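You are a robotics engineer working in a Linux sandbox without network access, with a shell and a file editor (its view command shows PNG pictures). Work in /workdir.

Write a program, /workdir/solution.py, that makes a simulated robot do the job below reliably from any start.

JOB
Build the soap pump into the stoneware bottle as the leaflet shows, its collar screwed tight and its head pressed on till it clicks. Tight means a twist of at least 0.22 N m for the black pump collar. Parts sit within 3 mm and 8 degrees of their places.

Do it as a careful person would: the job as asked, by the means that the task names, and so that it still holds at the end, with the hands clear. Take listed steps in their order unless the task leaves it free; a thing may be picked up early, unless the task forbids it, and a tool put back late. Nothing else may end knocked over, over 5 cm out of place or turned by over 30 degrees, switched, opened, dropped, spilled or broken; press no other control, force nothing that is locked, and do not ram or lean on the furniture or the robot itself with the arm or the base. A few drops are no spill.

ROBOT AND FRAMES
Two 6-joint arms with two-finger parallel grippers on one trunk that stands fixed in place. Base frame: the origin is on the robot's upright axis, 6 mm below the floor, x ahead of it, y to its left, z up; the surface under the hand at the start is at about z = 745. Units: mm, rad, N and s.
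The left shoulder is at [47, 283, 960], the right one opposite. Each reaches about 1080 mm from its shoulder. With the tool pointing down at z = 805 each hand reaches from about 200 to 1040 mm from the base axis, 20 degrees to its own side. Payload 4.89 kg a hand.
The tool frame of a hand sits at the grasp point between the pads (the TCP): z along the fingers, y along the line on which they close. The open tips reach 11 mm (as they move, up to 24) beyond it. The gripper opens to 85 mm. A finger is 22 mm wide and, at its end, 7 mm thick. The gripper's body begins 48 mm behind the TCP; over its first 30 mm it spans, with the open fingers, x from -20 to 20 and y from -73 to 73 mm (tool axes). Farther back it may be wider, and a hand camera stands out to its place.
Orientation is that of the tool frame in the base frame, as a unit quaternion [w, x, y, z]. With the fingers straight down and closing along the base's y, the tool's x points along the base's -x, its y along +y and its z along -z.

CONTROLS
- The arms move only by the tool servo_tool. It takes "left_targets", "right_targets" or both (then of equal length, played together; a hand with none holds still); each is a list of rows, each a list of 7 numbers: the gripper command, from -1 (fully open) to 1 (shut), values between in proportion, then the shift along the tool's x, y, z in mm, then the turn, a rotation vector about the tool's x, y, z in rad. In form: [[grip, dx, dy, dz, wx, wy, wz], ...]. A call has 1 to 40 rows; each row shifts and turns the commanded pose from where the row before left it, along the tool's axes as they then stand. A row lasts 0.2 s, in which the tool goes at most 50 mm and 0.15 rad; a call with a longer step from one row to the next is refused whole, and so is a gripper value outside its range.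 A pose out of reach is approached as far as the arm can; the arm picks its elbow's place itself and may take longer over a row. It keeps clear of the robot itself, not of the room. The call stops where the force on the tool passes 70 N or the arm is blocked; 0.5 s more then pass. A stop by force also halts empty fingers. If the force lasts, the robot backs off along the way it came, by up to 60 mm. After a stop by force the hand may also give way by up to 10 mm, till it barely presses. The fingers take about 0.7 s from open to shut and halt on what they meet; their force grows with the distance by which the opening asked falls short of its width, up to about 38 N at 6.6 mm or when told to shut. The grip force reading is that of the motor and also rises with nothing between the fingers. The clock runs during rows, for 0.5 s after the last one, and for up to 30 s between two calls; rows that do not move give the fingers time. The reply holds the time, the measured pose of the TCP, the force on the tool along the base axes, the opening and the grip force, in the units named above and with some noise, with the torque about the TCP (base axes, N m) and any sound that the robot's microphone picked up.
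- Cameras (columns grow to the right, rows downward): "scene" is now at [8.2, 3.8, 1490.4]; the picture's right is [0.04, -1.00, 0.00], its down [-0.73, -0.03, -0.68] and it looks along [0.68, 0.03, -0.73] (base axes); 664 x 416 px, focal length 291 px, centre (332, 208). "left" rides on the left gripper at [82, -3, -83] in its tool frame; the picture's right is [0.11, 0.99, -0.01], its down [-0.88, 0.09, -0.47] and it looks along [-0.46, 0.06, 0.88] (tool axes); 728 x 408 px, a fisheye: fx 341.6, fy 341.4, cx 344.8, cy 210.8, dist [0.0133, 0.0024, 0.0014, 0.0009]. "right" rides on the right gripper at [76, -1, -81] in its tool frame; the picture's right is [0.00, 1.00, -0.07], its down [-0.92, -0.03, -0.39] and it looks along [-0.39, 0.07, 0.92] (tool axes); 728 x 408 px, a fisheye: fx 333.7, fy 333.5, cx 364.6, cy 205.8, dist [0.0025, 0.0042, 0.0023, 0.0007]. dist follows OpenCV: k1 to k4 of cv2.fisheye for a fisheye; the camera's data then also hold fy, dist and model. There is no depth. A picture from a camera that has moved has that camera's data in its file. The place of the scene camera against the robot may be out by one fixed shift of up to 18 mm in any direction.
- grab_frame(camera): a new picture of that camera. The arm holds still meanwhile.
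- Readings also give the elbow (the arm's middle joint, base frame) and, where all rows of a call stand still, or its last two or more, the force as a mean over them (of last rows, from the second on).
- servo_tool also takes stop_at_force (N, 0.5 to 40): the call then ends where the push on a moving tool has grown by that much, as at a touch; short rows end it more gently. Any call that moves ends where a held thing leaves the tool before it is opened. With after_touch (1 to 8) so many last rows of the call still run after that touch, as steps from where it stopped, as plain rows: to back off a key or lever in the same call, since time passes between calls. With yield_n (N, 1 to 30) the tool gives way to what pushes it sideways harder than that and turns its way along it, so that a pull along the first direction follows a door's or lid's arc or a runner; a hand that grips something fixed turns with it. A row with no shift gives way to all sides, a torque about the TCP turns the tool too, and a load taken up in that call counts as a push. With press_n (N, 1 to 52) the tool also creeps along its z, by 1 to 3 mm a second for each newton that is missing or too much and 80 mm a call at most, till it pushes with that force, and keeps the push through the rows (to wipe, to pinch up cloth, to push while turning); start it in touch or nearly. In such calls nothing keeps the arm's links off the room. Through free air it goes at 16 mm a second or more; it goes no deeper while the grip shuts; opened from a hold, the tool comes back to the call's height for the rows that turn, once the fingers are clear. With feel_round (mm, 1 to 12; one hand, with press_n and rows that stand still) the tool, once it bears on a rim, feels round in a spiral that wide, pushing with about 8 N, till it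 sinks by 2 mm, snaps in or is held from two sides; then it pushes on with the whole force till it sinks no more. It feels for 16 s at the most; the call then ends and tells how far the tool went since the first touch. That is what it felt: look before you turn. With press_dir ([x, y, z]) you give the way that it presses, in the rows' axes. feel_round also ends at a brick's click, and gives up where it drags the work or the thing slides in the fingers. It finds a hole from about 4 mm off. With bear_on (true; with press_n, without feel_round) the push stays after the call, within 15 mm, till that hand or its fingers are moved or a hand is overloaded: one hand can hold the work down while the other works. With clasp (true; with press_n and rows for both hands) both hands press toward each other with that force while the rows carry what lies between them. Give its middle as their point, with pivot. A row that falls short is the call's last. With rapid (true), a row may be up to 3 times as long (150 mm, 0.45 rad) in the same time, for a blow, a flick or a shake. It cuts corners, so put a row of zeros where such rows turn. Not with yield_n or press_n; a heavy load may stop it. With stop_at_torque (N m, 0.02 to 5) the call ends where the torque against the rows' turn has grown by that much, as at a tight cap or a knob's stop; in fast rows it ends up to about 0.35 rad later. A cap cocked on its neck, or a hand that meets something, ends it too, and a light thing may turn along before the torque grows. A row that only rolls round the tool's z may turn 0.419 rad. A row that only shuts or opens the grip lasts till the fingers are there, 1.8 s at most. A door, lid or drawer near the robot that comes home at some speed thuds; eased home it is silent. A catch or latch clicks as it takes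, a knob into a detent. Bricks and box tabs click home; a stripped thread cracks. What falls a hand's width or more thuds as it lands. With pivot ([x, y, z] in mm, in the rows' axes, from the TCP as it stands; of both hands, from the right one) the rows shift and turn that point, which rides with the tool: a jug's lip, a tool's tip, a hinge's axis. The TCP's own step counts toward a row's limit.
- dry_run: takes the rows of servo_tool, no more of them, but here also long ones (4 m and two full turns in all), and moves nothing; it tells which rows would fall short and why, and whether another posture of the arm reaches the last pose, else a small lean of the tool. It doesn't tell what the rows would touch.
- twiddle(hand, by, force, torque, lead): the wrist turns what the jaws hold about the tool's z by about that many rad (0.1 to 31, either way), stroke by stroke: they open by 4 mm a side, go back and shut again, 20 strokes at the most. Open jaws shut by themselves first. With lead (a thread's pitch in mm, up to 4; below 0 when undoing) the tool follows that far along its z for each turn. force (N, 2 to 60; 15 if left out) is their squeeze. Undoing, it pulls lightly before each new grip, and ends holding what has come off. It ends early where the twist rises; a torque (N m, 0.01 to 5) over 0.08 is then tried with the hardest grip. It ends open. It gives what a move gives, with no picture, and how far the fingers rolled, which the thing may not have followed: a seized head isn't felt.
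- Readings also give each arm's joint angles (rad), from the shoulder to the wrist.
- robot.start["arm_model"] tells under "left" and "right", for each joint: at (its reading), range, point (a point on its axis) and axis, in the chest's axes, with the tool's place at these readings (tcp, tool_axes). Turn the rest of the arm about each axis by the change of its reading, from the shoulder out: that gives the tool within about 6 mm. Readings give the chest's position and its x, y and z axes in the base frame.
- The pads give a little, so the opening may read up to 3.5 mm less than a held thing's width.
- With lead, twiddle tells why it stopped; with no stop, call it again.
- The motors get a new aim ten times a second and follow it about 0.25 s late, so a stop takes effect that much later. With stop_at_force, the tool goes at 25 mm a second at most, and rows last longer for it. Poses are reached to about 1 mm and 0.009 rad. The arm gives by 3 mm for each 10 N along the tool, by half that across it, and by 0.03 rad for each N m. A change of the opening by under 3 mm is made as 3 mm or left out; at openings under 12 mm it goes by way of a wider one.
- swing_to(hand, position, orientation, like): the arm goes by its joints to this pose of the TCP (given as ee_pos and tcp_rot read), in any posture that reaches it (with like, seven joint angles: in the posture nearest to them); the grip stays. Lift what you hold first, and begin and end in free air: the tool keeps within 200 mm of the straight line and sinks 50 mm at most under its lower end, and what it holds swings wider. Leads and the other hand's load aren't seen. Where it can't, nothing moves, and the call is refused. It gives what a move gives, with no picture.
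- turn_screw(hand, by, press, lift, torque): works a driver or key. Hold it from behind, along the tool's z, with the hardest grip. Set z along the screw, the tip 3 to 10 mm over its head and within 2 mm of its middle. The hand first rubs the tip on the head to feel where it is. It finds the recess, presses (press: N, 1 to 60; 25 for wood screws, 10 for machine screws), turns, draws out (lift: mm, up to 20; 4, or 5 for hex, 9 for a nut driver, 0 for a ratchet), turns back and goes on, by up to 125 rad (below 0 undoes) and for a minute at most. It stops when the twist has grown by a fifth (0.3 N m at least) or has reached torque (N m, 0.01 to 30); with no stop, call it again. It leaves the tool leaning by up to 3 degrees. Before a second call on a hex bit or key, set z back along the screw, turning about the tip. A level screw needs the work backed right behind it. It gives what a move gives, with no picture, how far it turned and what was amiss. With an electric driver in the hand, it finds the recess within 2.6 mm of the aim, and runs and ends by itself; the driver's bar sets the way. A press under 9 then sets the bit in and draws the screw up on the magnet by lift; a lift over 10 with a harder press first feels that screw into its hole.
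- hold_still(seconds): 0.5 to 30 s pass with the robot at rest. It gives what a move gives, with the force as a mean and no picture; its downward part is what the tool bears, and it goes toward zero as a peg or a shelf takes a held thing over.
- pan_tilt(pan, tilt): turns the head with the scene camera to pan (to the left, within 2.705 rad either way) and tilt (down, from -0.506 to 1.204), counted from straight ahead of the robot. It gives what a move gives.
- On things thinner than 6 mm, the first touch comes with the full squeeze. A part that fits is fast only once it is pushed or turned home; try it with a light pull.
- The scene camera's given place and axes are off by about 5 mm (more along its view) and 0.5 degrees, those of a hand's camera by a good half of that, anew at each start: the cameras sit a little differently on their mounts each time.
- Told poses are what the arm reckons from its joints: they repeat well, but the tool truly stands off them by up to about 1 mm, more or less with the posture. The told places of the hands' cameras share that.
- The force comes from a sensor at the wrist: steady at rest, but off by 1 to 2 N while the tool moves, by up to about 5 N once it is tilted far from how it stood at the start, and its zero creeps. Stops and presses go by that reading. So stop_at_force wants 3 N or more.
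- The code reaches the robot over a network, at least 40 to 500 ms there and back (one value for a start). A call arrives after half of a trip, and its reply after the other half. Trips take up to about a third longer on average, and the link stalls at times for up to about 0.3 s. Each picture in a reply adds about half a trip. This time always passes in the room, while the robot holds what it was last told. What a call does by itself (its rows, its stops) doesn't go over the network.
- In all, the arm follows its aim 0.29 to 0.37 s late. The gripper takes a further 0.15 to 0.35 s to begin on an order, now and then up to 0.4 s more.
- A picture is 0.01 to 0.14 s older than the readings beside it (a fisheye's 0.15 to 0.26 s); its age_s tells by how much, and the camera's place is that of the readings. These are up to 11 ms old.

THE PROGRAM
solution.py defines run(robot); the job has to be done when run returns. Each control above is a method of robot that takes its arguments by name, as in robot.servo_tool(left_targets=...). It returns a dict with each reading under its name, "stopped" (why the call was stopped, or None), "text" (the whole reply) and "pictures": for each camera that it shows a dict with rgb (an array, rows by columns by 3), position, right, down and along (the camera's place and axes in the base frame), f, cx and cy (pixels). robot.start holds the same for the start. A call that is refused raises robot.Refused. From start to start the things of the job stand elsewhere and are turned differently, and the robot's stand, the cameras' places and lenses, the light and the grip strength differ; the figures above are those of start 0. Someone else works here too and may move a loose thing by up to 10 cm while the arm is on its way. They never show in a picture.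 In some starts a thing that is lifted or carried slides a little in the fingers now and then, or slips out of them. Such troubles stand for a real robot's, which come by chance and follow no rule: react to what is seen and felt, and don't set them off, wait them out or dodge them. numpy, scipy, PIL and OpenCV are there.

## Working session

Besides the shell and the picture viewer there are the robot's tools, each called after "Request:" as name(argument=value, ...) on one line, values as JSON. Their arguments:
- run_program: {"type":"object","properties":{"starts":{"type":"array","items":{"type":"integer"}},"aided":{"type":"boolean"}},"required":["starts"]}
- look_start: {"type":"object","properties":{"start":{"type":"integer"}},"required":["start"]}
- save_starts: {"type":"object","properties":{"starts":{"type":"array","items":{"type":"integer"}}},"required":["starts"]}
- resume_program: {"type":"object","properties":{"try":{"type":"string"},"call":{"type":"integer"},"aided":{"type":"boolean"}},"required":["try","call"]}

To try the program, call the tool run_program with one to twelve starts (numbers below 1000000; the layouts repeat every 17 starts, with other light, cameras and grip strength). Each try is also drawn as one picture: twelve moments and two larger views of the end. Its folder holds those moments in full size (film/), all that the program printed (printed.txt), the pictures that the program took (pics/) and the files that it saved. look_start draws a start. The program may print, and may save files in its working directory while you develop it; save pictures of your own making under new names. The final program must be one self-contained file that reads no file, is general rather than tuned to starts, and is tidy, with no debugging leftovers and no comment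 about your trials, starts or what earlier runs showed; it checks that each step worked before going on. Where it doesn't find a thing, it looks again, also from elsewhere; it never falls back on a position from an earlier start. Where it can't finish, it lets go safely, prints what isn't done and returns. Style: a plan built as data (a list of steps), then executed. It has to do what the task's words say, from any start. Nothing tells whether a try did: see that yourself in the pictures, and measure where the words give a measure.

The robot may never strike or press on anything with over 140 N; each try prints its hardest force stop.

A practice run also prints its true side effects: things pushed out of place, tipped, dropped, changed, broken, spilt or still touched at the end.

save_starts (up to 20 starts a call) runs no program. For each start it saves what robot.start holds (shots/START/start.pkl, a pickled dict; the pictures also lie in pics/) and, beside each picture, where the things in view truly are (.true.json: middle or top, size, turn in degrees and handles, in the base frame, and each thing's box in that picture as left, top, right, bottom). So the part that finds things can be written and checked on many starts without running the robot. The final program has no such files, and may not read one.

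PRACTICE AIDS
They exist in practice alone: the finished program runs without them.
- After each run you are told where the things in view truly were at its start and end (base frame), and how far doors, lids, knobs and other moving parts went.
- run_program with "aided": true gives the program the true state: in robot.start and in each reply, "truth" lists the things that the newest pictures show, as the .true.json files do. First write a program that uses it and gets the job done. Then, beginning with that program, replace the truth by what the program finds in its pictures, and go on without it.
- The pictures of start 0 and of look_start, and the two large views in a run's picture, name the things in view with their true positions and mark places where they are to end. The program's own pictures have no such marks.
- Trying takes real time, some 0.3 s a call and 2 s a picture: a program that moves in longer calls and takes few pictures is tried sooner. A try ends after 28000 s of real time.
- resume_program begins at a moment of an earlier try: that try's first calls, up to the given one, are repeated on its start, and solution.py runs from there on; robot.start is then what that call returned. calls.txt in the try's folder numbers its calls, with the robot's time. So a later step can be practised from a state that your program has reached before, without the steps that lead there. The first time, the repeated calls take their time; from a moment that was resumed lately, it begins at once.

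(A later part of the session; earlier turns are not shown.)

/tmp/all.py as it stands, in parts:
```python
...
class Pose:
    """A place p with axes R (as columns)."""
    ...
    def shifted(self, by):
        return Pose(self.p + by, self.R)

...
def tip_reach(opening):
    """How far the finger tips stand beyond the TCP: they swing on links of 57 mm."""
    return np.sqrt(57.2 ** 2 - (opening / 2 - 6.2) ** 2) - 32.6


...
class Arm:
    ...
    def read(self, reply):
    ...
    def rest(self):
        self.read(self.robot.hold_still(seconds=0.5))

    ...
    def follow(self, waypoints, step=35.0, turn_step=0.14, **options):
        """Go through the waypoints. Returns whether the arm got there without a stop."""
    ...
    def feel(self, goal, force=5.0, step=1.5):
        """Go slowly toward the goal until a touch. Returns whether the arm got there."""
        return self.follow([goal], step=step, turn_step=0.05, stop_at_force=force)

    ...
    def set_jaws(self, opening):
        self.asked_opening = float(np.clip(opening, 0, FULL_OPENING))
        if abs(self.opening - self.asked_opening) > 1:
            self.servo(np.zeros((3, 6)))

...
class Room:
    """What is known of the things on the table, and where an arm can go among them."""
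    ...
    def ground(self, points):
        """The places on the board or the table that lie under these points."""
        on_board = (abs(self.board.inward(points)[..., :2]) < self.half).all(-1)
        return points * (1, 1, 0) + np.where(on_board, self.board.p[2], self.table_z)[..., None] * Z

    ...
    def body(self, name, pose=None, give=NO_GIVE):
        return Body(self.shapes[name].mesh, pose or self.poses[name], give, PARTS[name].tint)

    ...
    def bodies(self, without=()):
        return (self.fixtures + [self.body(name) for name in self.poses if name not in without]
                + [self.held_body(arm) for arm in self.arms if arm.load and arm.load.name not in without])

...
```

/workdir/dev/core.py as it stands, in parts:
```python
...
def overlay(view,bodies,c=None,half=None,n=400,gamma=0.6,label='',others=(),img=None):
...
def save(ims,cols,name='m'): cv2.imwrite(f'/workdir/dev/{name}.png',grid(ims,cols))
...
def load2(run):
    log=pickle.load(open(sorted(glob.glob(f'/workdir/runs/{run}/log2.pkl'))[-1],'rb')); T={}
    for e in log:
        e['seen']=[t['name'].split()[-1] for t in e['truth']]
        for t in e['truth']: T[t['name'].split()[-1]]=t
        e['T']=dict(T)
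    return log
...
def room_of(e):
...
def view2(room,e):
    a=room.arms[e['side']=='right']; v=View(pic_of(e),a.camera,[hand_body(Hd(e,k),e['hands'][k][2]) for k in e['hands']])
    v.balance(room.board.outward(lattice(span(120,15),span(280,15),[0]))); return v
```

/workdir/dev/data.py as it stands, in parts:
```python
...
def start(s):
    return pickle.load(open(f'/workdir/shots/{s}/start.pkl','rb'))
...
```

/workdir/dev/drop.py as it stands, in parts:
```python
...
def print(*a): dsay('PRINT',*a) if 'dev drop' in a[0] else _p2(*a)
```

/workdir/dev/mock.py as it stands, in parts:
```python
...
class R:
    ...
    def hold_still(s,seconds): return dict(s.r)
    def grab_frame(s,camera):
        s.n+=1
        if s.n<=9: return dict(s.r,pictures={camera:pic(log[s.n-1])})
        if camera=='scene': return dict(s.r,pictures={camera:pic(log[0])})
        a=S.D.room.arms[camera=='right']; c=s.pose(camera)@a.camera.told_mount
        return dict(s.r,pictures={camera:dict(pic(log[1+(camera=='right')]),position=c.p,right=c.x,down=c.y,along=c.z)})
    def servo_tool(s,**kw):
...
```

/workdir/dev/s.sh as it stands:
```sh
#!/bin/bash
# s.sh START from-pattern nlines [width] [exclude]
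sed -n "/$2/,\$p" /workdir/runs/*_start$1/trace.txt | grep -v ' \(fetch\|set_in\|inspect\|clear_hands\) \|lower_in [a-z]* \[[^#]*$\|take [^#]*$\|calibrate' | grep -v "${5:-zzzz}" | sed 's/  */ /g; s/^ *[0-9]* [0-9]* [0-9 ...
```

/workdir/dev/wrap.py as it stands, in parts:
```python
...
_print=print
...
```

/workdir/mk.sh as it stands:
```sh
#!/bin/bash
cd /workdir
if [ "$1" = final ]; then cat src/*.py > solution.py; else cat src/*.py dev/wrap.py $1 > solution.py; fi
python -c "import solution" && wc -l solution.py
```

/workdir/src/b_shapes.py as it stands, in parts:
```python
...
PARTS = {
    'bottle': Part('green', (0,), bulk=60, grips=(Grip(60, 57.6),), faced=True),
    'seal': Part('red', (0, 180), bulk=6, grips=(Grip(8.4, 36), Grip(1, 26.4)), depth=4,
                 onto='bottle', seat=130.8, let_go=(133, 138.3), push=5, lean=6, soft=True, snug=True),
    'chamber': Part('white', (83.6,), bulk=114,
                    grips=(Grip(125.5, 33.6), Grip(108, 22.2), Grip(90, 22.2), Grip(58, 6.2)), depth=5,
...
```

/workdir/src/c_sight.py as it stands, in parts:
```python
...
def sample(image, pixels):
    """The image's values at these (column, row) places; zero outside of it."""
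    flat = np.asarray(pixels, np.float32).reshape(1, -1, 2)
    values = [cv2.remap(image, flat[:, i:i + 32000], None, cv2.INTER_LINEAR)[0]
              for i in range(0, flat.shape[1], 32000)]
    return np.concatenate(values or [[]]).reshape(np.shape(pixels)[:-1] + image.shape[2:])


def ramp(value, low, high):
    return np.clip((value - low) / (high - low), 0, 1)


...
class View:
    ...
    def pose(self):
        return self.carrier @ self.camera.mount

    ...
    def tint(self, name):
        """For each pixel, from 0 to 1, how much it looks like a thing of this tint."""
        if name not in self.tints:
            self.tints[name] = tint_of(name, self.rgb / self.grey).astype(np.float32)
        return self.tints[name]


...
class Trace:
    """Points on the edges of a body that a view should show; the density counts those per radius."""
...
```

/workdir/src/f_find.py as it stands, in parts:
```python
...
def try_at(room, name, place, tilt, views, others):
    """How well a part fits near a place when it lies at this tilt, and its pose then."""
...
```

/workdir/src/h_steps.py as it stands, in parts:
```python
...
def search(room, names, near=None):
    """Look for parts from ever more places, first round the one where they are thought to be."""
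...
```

View /workdir/dev/m.png

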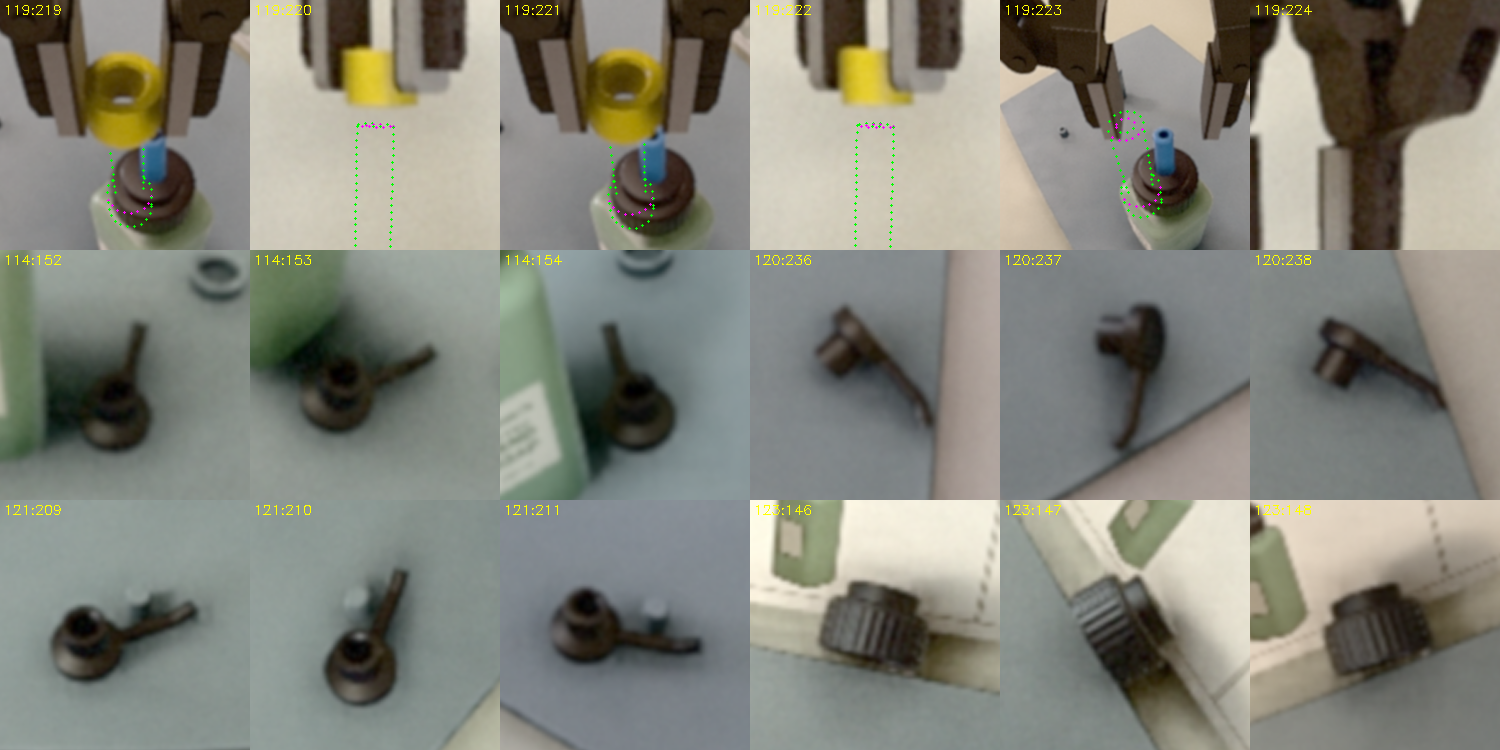

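```bash
cd /workdir && for s in 114 120 121; do dev/s.sh $s 'dev drop head' 7 110 'install\|search\|!!' | cut -c8-; done; dev/s.sh 123 'dev drop collar' 7 110 'install\|search\|!!' | cut -c8-; for n in head collar; do grep -h -m1 "try_at $n" runs/02[78]_*/trace.txt | sed 's/.*-> (//; s/ P.*//' | tr '\n' ' '; echo; done; cd dev; cat > t29.py <<'EOF'
from core import *
ims=[]
for run,n,tilt in (('114','head',180),('120','head',67),('121','head',180)):
    log=load2('028_start'+run); I=[i for i,e in enumerate(log) if n+'/fetch/search' in e['tag']][:4]; t=log[I[3]]['T'][n]
    room=room_of(log[I[3]]); vs=[view2(room,log[i]) for i in I]
    sc,p=max((try_at(room,n,room.ground(np.array(t['centre'])),k,vs,room.bodies()) for k in {tilt,-tilt}),key=lambda r:r[0]); print(sc)
    for v in vs[:2]:
        ims.append(overlay(v,[room.body(n,p)],None,38,380,.6,run)); ims.append(overlay(v,[room.body(n,p)],None,38,380,.6,run,img=v.tint('black')))
save(ims,4)
EOF
python t29.py
```

```text
drop head
head [746.6 -50.5 749.8] 0 #155 -> (0.32 P[753.4 -47.6 737.0 ] tilt 17.6 az -4) m0.37 
head [746.6 -50.5 749.8] 67 #155 -> (0.16 P[747.1 -39.0 757.4] tilt 67.0 az -3) m0.21 
head [746.6 -50.5 749.8] -67 #155 -> (0.22 P[758.0 -41.9 757.4] tilt 67.0 az 126) m0.28 
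head [746.6 -50.5 749.8] 180 #155 -> (0.30 P[749.9 -52.1 773.7] tilt 0.0 az -3) m0.32 
head [832.9 -82.7 749.8] 0 #155 -> (0.17 P[827.3 -80.9 749.8] tilt 0.0 az -25) m0.20 
head [832.9 -82.7 749.8] 67 #155 -> (0.14 P[845.7 -77.1 757.4] tilt 67.0 az -70) m0.11 
drop head
head [572.2 -169.4 740.9] 0 #239 -> (0.27 P[578.9 -167.3 733.7] tilt 11.9 az -121) m0.32 
head [572.2 -169.4 740.9] 67 #239 -> (0.23 P[566.4 -158.7 748.3] tilt 67.0 az 47) m0.29 
head [572.2 -169.4 740.9] -67 #239 -> (0.37 P[566.2 -159.0 748.3] tilt 67.0 az -132) m0.44 
head [572.2 -169.4 740.9] 180 #239 -> (0.18 P[579.1 -165.8 763.8] tilt 0.0 az -123) m0.27 
head [579.5 55.0 740.9] 0 #239 -> (0.18 P[573.1 49.4 740.9] tilt 0.0 az 133) m0.18 
head [579.5 55.0 740.9] 67 #239 -> (0.09 P[582.0 64.2 748.2] tilt 67.0 az 86) m0.14 
drop head
head [588.3 -234.6 755.1] 0 #212 -> (0.43 P[598.3 -228.6 743.6] tilt 25.8 az -85) m0.48 
head [588.3 -234.6 755.1] 67 #212 -> (0.39 P[601.9 -227.7 746.2] tilt 39.5 az -85) m0.48 
head [588.3 -234.6 755.1] -67 #212 -> (0.20 P[579.0 -230.1 753.2] tilt 66.2 az -82) m0.29 
head [588.3 -234.6 755.1] 180 #212 -> (0.41 P[590.0 -227.7 778.9] tilt 0.0 az -83) m0.45 
head [668.7 -113.2 755.1] 0 #212 -> (0.14 P[661.0 -119.6 755.1] tilt 0.0 az 120) m0.15 
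head [668.7 -113.2 755.1] 67 #212 -> (0.09 P[659.2 -126.6 762.7] tilt 67.0 az 122) m0.11 
drop collar
collar [774.1 18.6 748.7] 0 #149 -> (0.08 P[794.0 32.4 748.7] tilt 0.0 az 13) m0.12 
collar [774.1 18.6 748.7] 90 #149 -> (0.26 P[794.8 34.5 775.7] tilt 73.5 az -88) m0.35 
collar [774.1 18.6 748.7] 180 #149 -> (0.16 P[783.6 32.7 777.5] tilt 0.0 az -1) m0.22 
collar [643.1 -73.1 757.3] 0 #149 -> (0.11 P[640.8 -67.3 757.3] tilt 0.0 az -8) m0.15 
collar [643.1 -73.1 757.3] 90 #149 -> (0.04 P[623.9 -73.5 777.9] tilt 90.0 az 101) m0.11 
collar [643.1 -73.1 757.3] 180 #149 -> (0.11 P[641.9 -78.5 786.0 ] tilt 0.0 az -11) m0.15 
0.12 0.53 0.51 0.53 0.56 0.15 0.58 0.14 0.13 0.14 0.14 0.52 0.61 0.63 0.56 0.59 0.16 0.18 0.14 0.15 0.50 0.55 0.17 0.55 
0.63 0.26 0.22 0.24 0.49 0.63 0.26 0.20 0.45 0.64 0.67 0.15 0.56 0.17 0.19 0.17 0.18 0.55 0.54 0.66 0.25 0.52 0.48 0.23 
0.30131472763735156
0.3657996697970754
0.4063621328165264
```

View /workdir/dev/m.png

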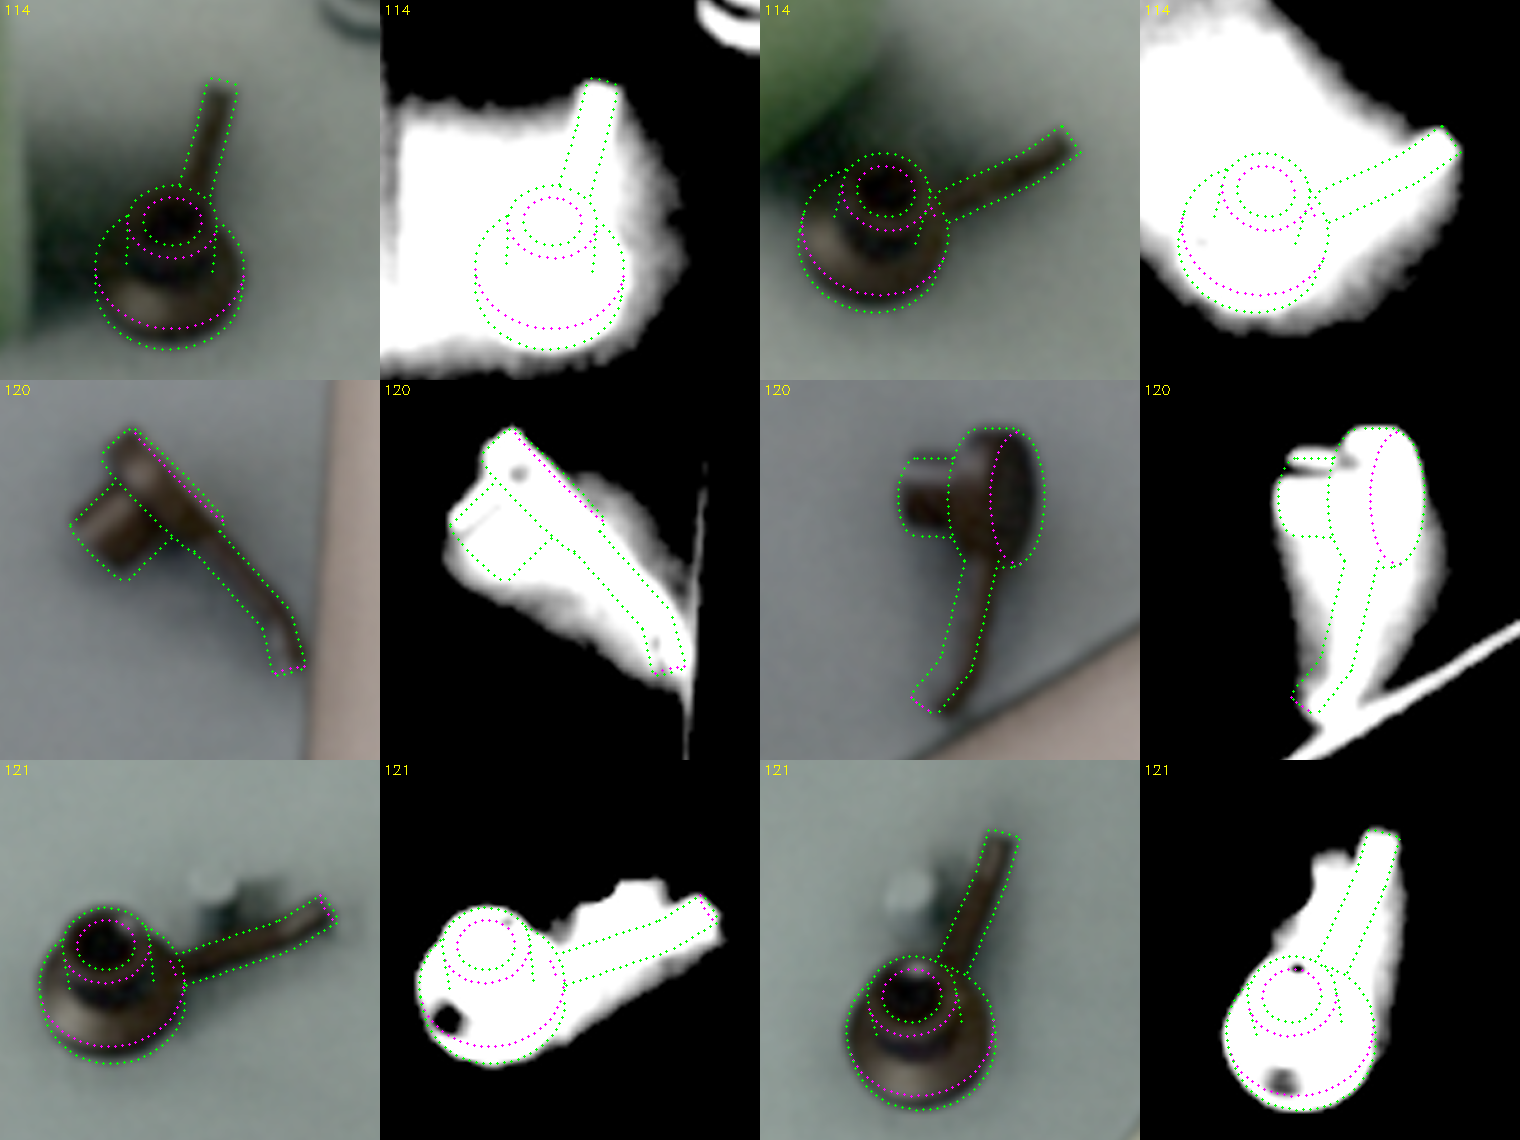

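```bash
cd /workdir/dev && cat > ds.py <<'EOF'
# data set of search situations: (run, name, picture indices) from traces
from core import *
def cases(pattern,names,limit=3):
    for run in sorted(glob.glob('../runs/%s'%pattern)):
        log=None; cnt={}; prev=2
        lines=[m for l in open(run+'/trace.txt') if (m:=re.search(r' spot (\w+) (.*?)#(\d+) ->',l))]
        for m in lines:
            n,i=m[1],int(m[3])
            if n not in names: continue
            cnt[n]=cnt.get(n,0)+1
            if cnt[n]>limit: continue
            log=log or load2(run.split('/')[-1]); ends=[int(x[3]) for x in lines if int(x[3])<i]; j=i
            while j-1>max([2]+ends) and log[j-1]['tag']==log[i]['tag'] and i-j<9: j-=1
            if n not in log[i]['T'] or '122' in run and i<42: continue
            room=room_of(log[i+1] if log[i]['tag']=='survey' else log[i]); room.poses.pop(n,None)
            vs=[view2(room,log[k]) for k in range(j,i+1)]
            yield run[-3:]+':%d'%i,n,room,vs,log[i]['T'][n]
EOF
cat > t30.py <<'EOF'
from ds import *
A=[];B=[]
for tag,n,room,vs,t in cases('02[78]_*',('head','collar')):
    o=room.bodies(); ks=[k for k in PARTS[n].rests if abs(abs(k)-t['tilt'])<8]
    if not ks: continue
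    sc,p=max((try_at(room,n,room.ground(np.array(t['centre'])),k,vs,o) for k in ks),key=lambda r:r[0])
    for v in vs:
        tr=Trace(v,room.body(n,p),o); px,no=tr.pixels[tr.outline],tr.normals[tr.outline]
        if len(px): A.append(sample(v.rgb/v.grey,px-2*no)); B.append(sample(v.rgb/v.grey,px+2*no))
A=np.vstack(A);B=np.vstack(B); np.savez('/tmp/black.npz',A=A,B=B)
for X_ in (A,B):
    L=np.log(X_+.03); print('light',np.percentile(X_.mean(1),[5,25,50,75,95]),'r-g',np.percentile(L[:,0]-L[:,1],[5,25,50,75,95]),'g-b',np.percentile(L[:,1]-L[:,2],[5,25,50,75,95]))
def ev(f): d=f(A)-f(B); return '%.2f %.2f'%(d.mean(),np.percentile(d,25))
print('now',ev(lambda x:ramp(x.mean(1),.65,.4)))
for k in (0,1,2,3):
  print(k,[(a,b,ev(lambda x:ramp(np.log(x.mean(1)+.03)-k*np.log((x[:,0]+.03)/(x[:,1]+.03)).clip(-.3,.25),a,b))) for a,b in ((-.4,-1),(-.6,-1.2),(-.8,-1.4),(-.5,-1.7))])
EOF
python t30.py
```

```text
light [0.03 0.09 0.14 0.23 0.49] r-g [-0.24  0.05  0.16  0.28  0.46] g-b [-0.23 -0.    0.11  0.23  0.48]
light [0.02 0.34 0.62 0.83 1.19] r-g [-0.13 -0.02  0.01  0.08  0.33] g-b [-0.09 -0.03 -0.    0.06  0.28]
now 0.55 0.00
0 [(-0.4, -1, '0.58 0.00'), (-0.6, -1.2, '0.62 0.00'), (-0.8, -1.4, '0.61 0.00'), (-0.5, -1.7, '0.57 0.21')]
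1 [(-0.4, -1, '0.61 0.00'), (-0.6, -1.2, '0.65 0.11'), (-0.8, -1.4, '0.65 0.11'), (-0.5, -1.7, '0.62 0.29')]
2 [(-0.4, -1, '0.63 0.06'), (-0.6, -1.2, '0.68 0.22'), (-0.8, -1.4, '0.68 0.24'), (-0.5, -1.7, '0.65 0.36')]
3 [(-0.4, -1, '0.65 0.14'), (-0.6, -1.2, '0.69 0.32'), (-0.8, -1.4, '0.70 0.32'), (-0.5, -1.7, '0.66 0.40')]
```

```bash
cd /workdir && grep -A4 -m1 'track ball' runs/028_start115/trace.txt | cut -c1-150; cat > dev/x1.py <<'EOF'

def run(robot):
    room=Room(robot); arm=min(room.arms,key=lambda a:a.pose.p[2]); hand=arm.pose.shifted(-Z*45)
    def show(t): _print(t,arm.pose.p,arm.opening,arm.force)
    show('start')
    for rise,step in ((8,4),(0,1.5)): show(arm.feel(hand.shifted(Z*rise),step=step))
    arm.rest(); robot.grab_frame(camera=arm.side)
    r=robot.servo_tool(**{arm.side+'_targets':[[1,0,0,0,0,0,0]]*3}); _print(r['text'][:420]); arm.read(r)
    arm.rest(); show('rest'); robot.grab_frame(camera=arm.side)
EOF
./mk.sh dev/x1.py
```

```text
 284  544  543     track ball #66 -> True m0.43 | err [-0.9 -0.9  1.1] tilt 0/0
 284  544  543     take left ball w10 lean 0 pad [ 0.   0.  -2.7]
 287  550  550 PRINT let the ball into the chamber: the fingers did not get hold of the ball
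 287  550  550 clear_hands 
 290  558  560 install ball
1951 solution.py
```

Request:
resume_program(try="028_start115", call=284, aided=true)

```text
start 115: the program crashed; ended at 544 s after 0 calls; force stops 0; side effects: none; picture: runs/029_start115/film.png
truly, at the start (base frame, mm): red neck seal middle [537.0, 135.0, 748.0], turned -80.0 degrees; white pump chamber middle [754.0, -193.0, 760.0], turned -159.0 degrees; steel valve ball middle [619.0, 48.0, 768.0], turned -85.0 degrees; pump spring middle [740.0, -275.0, 764.0], turned -39.0 degrees; blue piston middle [741.0, 53.0, 778.0], turned 42.0 degrees; yellow lock sleeve middle [557.0, -152.0, 750.0], turned -86.0 degrees; black pump collar middle [806.0, -133.0, 765.0], turned 30.0 degrees; black pump head middle [621.0, -302.0, 762.0], turned -15.0 degrees; stoneware bottle middle [661.0, -126.0, 815.0], turned -85.0 degrees; pump parts board middle [712.0, -122.0, 773.0], turned -85.0 degrees
truly, at the end (base frame, mm): red neck seal middle [661.0, -127.0, 878.0], turned -78.0 degrees; white pump chamber middle [661.0, -127.0, 829.0], turned 25.0 degrees; steel valve ball middle [619.0, 48.0, 768.0], turned -85.0 degrees; pump spring middle [740.0, -275.0, 764.0], turned -39.0 degrees; blue piston middle [741.0, 53.0, 778.0], turned 42.0 degrees; yellow lock sleeve middle [557.0, -152.0, 750.0], turned -86.0 degrees; black pump collar middle [806.0, -133.0, 765.0], turned 30.0 degrees; black pump head middle [621.0, -302.0, 762.0], turned -15.0 degrees; stoneware bottle middle [661.0, -127.0, 815.0], turned -86.0 degrees; pump parts board middle [712.0, -122.0, 773.0], turned -85.0 degrees; pump leaflet middle [974.0, -87.0, 875.0], turned -87.0 degrees
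Traceback (most recent call last):
  File "solution.py", line 1945, in run
    room=Room(robot); arm=min(room.arms,key=lambda a:a.pose.p[2]); hand=arm.pose.shifted(-Z*45)
  File "solution.py", line 1931, in _i
    def _i(s,r): D.room=s; _init(s,r)
                           ~~~~~^^^^^
  File "solution.py", line 810, in __init__
    self.arms = [Arm(robot, side, self.last_seen) for side in ('left', 'right')]
                 ~~~^^^^^^^^^^^^^^^^^^^^^^^^^^^^^
  File "solution.py", line 682, in __init__
    self.camera = Camera(self.pose, start['pictures'][side])
                                    ~~~~~~~~~~~~~~~~~^^^^^^
KeyError: 'right'
```

```bash
cd /workdir && sed -i "s/    room=Room(robot); /    robot.start['pictures']['right']=robot.start['pictures']['left']; room=Room(robot); /" dev/x1.py && ./mk.sh dev/x1.py
```

```text
1951 solution.py
```

Request:
resume_program(try="028_start115", call=284, aided=true)

```text
start 115: the program ran to its end; ended at 553 s after 7 calls; force stops 0; side effects: sp ball is still touched; picture: runs/030_start115/film.png
truly, at the start (base frame, mm): red neck seal middle [537.0, 135.0, 748.0], turned -80.0 degrees; white pump chamber middle [754.0, -193.0, 760.0], turned -159.0 degrees; steel valve ball middle [619.0, 48.0, 768.0], turned -85.0 degrees; pump spring middle [740.0, -275.0, 764.0], turned -39.0 degrees; blue piston middle [741.0, 53.0, 778.0], turned 42.0 degrees; yellow lock sleeve middle [557.0, -152.0, 750.0], turned -86.0 degrees; black pump collar middle [806.0, -133.0, 765.0], turned 30.0 degrees; black pump head middle [621.0, -302.0, 762.0], turned -15.0 degrees; stoneware bottle middle [661.0, -126.0, 815.0], turned -85.0 degrees; pump parts board middle [712.0, -122.0, 773.0], turned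 -85.0 degrees
truly, at the end (base frame, mm): red neck seal middle [661.0, -127.0, 878.0], turned -78.0 degrees; white pump chamber middle [661.0, -127.0, 829.0], turned 25.0 degrees; pump spring middle [740.0, -275.0, 764.0], turned -39.0 degrees; blue piston middle [741.0, 53.0, 778.0], turned 42.0 degrees; yellow lock sleeve middle [557.0, -152.0, 750.0], turned -86.0 degrees; black pump collar middle [806.0, -133.0, 765.0], turned 30.0 degrees; black pump head middle [621.0, -302.0, 762.0], turned -15.0 degrees; stoneware bottle middle [661.0, -127.0, 815.0], turned -86.0 degrees; pump parts board middle [712.0, -122.0, 773.0], turned -85.0 degrees; pump leaflet middle [974.0, -87.0, 875.0], turned -87.0 degrees
start [618.   47.1 836.9] 24.4 [-1.1 -1.3  0.7]
True [618.4  47.  799.6] 24.4 [-1.7  0.4  0.2]
True [618.   47.  791.6] 24.4 [-0.8 -0.4  0.9]
t: 551.9
left_ee_pos: [618.9, 47.5, 795.7]
left_tcp_rot: [0.002, 0.13, 0.992, 0.001]
left_ft_force: [-2.8, -0.4, 9.3]
left_mean force: [-2.19, -0.06, 5.81]
left_wrist_torque: [0.08, -0.11, -0.01]
left_width: 0.0
left_finger_force: 30.5
left_joint angles: [0.387, 0.663, 0.0, 1.623, 2.29, 1.573, 0.127]
left_elbow: [300.1, 314.9, 1295.0]
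right_ee_pos: [519.5, -400.7, 1079.7]
right_tcp_rot: [0.001, 0.126, 0.992, 0.0]
rig
rest [618.9  47.5 795.7] 0.0 [-3.  -0.2  9.3]
```

```bash
cd /workdir && python - <<'EOF'
import cv2,glob,numpy as np
f=sorted(glob.glob('runs/030_start115/pics/*left*.png'))[-2:]; print(f)
cv2.imwrite('dev/m.png',np.hstack([cv2.resize((255*(cv2.imread(x)[200:320,270:410][::-1,::-1]/255)**.6).astype(np.uint8),None,fx=4,fy=4,interpolation=cv2.INTER_CUBIC) for x in f]))
EOF
grep -h 'track ball' runs/02[78]_*/trace.txt | grep True | sed 's/.*err//; s/tilt.*//' | awk '!s[$0]++' | head -24 | tr '\n' ' '; grep -h 'take.*ball.*opening' runs/02[78]_*/trace.txt | sed 's/.*opening//' | tr '\n' ' '
```

```text
['runs/030_start115/pics/332_left.png', 'runs/030_start115/pics/335_left.png']
 [-0.9  0.6 -0.2]   [-0.8 -1.6  0.5]   [-0.4  0.  -0.5]   [-0.2 -0.3 -0.5]   [-0.6  1.  -1.9]   [-0.7  0.1  1. ]   [-1.1 -0.  -1.9]   [-0.8 -1.7 -0. ]   [0.8 1.5 0.2]   [-0.8  1.9 -0.2]   [-0.3  1.  -1.7]   [-0.6  0.5 -0.6]   [-0.3  0.1 -0.4]   [-0.9 -0.9  1.1]   [-0.1 -0.8 -0.2]   [-35.5   8.8  -0.1]   [ 0.  -0.3 -2.3]   [-1.2  0.1 -1.5]   [-0.   0.5 -1. ]   [-0.2  0.3 -2.1]   [ 0.2 -0.5 -1.5]   [-0.7  0.3 -0.6]   [ 0.8 -0.  -0.5]   10.8  10.3  10.9  10.3  10.8  10.5  10.5  10.9  10.3  10.4  10.5  10.5  10.8  10.3  10.6  10.8  10.4  10.8  10.8  10.4  10.4 
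```

View /workdir/dev/m.png

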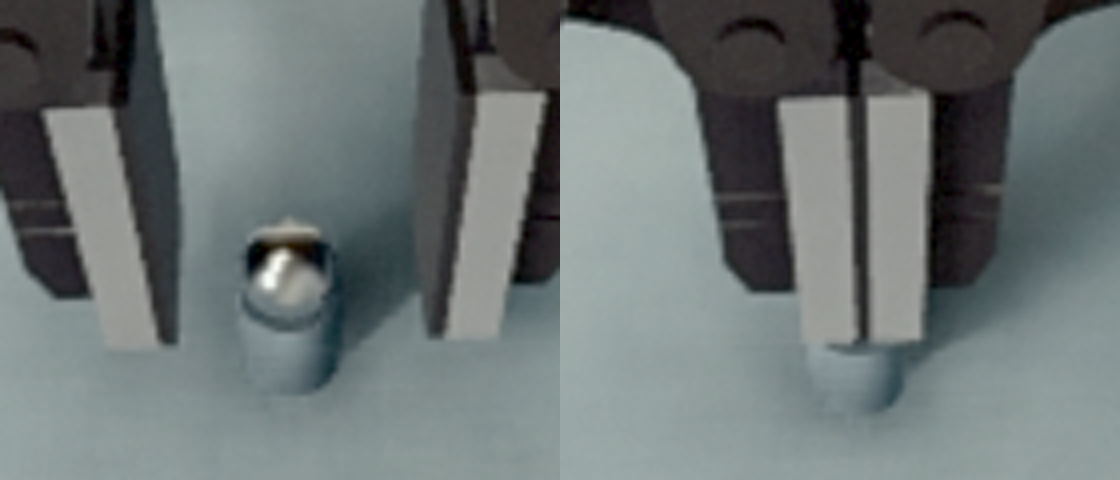

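```bash
cd /workdir && cat > dev/x1.py <<'EOF'

def run(robot):
    robot.start['pictures']['right']=robot.start['pictures']['left']; room=Room(robot); arm=min(room.arms,key=lambda a:a.pose.p[2]); hand=arm.pose.shifted(-Z*45)
    arm.feel(hand.shifted(-Z*8),step=4)
    for step in (1.5,1):
        r=arm.feel(hand.shifted(-Z*22),force=4,step=step); _print(r,'tips %.2f'%(arm.pose.p[2]-tip_reach(arm.opening)),arm.force); z0=arm.pose.p[2]-tip_reach(arm.opening); arm.follow([hand.shifted(-Z*8)],step=4)
    for h in (14.5,13.7,12.9,12.1,11.3,15.3,16.1):
        g=Pose([*hand.p[:2],z0+h+tip_reach(10)],hand.R); arm.follow([g],step=3); z=arm.pose.p[2]; arm.set_jaws(0); a=(arm.opening,round(arm.pose.p[2]-z,1),arm.force[2])
        ok=arm.feel(g.shifted(Z*4),step=1); _print(h,'reached %.1f'%(z-z0-tip_reach(10)),*a,'lift',ok,arm.opening,arm.force[2]); arm.feel(g,step=1); arm.set_jaws(24)
EOF
./mk.sh dev/x1.py; cd dev; python - <<'EOF'
from core import *
e=load2('028_start115')[66]; print(e['board'][0],e['board'][2],e['T']['bottle']['foot_top_z'],e['T']['ball'])
EOF
```

```text
1951 solution.py
[ 710.9  -122.57  752.48] 0.9288780056255157 [751.0, 879.0] {'name': 'steel valve ball', 'centre': [619.0, 48.0, 768.0], 'size': [10.0, 10.0, 10.0], 'yaw': -85.0, 'tilt': 0, 'foot_top_z': [762.0, 773.0]}
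```

Request:
resume_program(try="028_start115", call=284, aided=true)

```text
start 115: the program ran to its end; ended at 609 s after 40 calls; force stops 0; side effects: the hand isn't clear of sp ball; picture: runs/031_start115/film.png
truly, at the start (base frame, mm): red neck seal middle [537.0, 135.0, 748.0], turned -80.0 degrees; white pump chamber middle [754.0, -193.0, 760.0], turned -159.0 degrees; steel valve ball middle [619.0, 48.0, 768.0], turned -85.0 degrees; pump spring middle [740.0, -275.0, 764.0], turned -39.0 degrees; blue piston middle [741.0, 53.0, 778.0], turned 42.0 degrees; yellow lock sleeve middle [557.0, -152.0, 750.0], turned -86.0 degrees; black pump collar middle [806.0, -133.0, 765.0], turned 30.0 degrees; black pump head middle [621.0, -302.0, 762.0], turned -15.0 degrees; stoneware bottle middle [661.0, -126.0, 815.0], turned -85.0 degrees; pump parts board middle [712.0, -122.0, 773.0], turned -85.0 degrees
truly, at the end (base frame, mm): red neck seal middle [661.0, -127.0, 878.0], turned -78.0 degrees; white pump chamber middle [661.0, -127.0, 829.0], turned 25.0 degrees; steel valve ball middle [619.0, 48.0, 768.0], turned -54.0 degrees; pump spring middle [740.0, -275.0, 764.0], turned -39.0 degrees; blue piston middle [741.0, 53.0, 778.0], turned 42.0 degrees; yellow lock sleeve middle [557.0, -152.0, 750.0], turned -86.0 degrees; black pump collar middle [806.0, -133.0, 765.0], turned 30.0 degrees; black pump head middle [621.0, -302.0, 762.0], turned -15.0 degrees; stoneware bottle middle [661.0, -127.0, 815.0], turned -85.0 degrees; pump parts board middle [712.0, -122.0, 773.0], turned -85.0 degrees; pump leaflet middle [974.0, -87.0, 875.0], turned -87.0 degrees
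False tips 750.12 [-0.6 -0.4  0.4]
False tips 750.22 [-0.8 -0.1  0.1]
14.5 reached 14.5 9.9 0.0 -0.3 lift True 9.9 -0.6
13.7 reached 13.3 9.9 -0.1 -0.1 lift True 9.9 -0.1
12.9 reached 13.2 9.9 -0.1 0.0 lift True 9.9 -0.9
12.1 reached 12.1 9.9 0.8 3.2 lift True 9.9 0.0
11.3 reached 11.5 9.9 1.3 2.9 lift True 9.9 0.1
15.3 reached 16.1 9.9 0.4 1.1 lift True 9.9 -0.5
16.1 reached 16.2 9.7 0.7 1.5 lift True 9.7 0.0
```

```bash
cd /workdir && grep 'track seal #51' runs/028_start122/trace.txt | cut -c1-60; cat > dev/x1.py <<'EOF'

def run(robot):
    robot.start['pictures']['left']=robot.start['pictures']['right']; room=Room(robot); arm=min(room.arms,key=lambda a:a.pose.p[2]); hand=arm.pose.shifted(-Z*45)
    arm.feel(hand.shifted(Z*4),step=4)
    r=arm.feel(hand.shifted(-Z*12),force=4); z0=arm.pose.p[2]-tip_reach(arm.opening); _print(r,'tips %.2f'%z0,'planned over touch %.1f'%(hand.p[2]-tip_reach(35)-z0))
    for h,o in ((4,31),(4,28),(4,24),(6,28),(7,28),(2.5,28),(1.2,28),(2.5,0),(4,0),(5.5,0)):
        g=Pose([*hand.p[:2],z0+h+tip_reach(35)],hand.R); arm.follow([g],step=3); arm.set_jaws(o); f=arm.force[2]
        ok=arm.follow([g.shifted(Z*40)],step=8) and arm.follow([g.shifted(Z*60+Y*50),g.shifted(Z*40)],step=25); r=arm.read(robot.hold_still(seconds=.5)); ff=r[arm.side+'_finger_force']
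        t=[t for t in robot.grab_frame(camera=arm.side)['truth'] if 'seal' in t['name']]
        _print(h,o,ok,'open',arm.opening,'grip',ff,'fz',f,t and (np.array(t[0]['centre'])-[*hand.p[:2],z0+40+4.8],t[0]['tilt']))
        arm.feel(g.shifted(Z*8),step=4); arm.feel(g.shifted(-Z*3),force=4); arm.set_jaws(49)
EOF
./mk.sh dev/x1.py
```

```text
 170  319  307     track seal #51 -> True m0.72 | err [-0.4 
1953 solution.py
```

Request:
resume_program(try="028_start122", call=170, aided=true)

```text
start 122: the program ran to its end; ended at 482 s after 92 calls; force stops 0; side effects: the hand isn't clear of sp seal; picture: runs/032_start122/film.png
truly, at the start (base frame, mm): red neck seal middle [716.0, -147.0, 752.0], turned -16.0 degrees; white pump chamber middle [957.0, 218.0, 761.0], turned 5.0 degrees; steel valve ball middle [771.0, 180.0, 768.0], turned -87.0 degrees; blue piston middle [916.0, -135.0, 779.0], turned -63.0 degrees; yellow lock sleeve middle [692.0, 20.0, 750.0], turned 5.0 degrees; black pump collar middle [908.0, -213.0, 765.0], turned -89.0 degrees; black pump head middle [786.0, -251.0, 762.0], turned -13.0 degrees; stoneware bottle middle [809.0, -4.0, 818.0], turned -87.0 degrees
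truly, at the end (base frame, mm): red neck seal middle [769.0, -139.0, 756.0], turned -16.0 degrees; white pump chamber middle [957.0, 218.0, 761.0], turned 5.0 degrees; steel valve ball middle [771.0, 180.0, 768.0], turned -87.0 degrees; blue piston middle [916.0, -135.0, 779.0], turned -63.0 degrees; yellow lock sleeve middle [692.0, 20.0, 750.0], turned 5.0 degrees; black pump collar middle [908.0, -213.0, 765.0], turned -89.0 degrees; black pump head middle [786.0, -251.0, 762.0], turned -13.0 degrees; stoneware bottle middle [809.0, -4.0, 818.0], turned -87.0 degrees; pump parts board middle [862.0, -1.0, 774.0], turned -87.0 degrees; pump leaflet middle [1124.0, -19.0, 875.0], turned -87.0 degrees
False tips 749.26 planned over touch 5.3
4 31 True open 30.7 grip 0.1 fz 0.4 (array([ -0.5,  -0.1, -38.1]), 0)
4 28 True open 27.9 grip 0.2 fz 1.0 (array([ -0.5,  -0.1, -38.1]), 0)
4 24 True open 23.9 grip 0.0 fz 1.5 (array([ -2.5,  -0.1, -38.1]), 0)
6 28 True open 28.5 grip 0.1 fz 0.6 (array([ -2.5,  -0.1, -38.1]), 0)
7 28 True open 28.5 grip 0.1 fz 1.2 (array([ -2.5,  -0.1, -38.1]), 0)
2.5 28 True open 28.5 grip 0.1 fz 1.4 (array([ -2.5,  -0.1, -38.1]), 0)
1.2 28 True open 27.9 grip 0.0 fz 0.5 (array([ -2.5,  -0.1, -38.1]), 0)
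2.5 0 True open 16.1 grip 48.1 fz 4.0 (array([-2.5, -0.1, -0.1]), 1)
4 0 True open 16.1 grip 47.9 fz 3.8 (array([-2.5, -0.1, -0.1]), 0)
5.5 0 True open 16.1 grip 48.1 fz 3.0 (array([-2.5,  0.9,  0.9]), 0)
```

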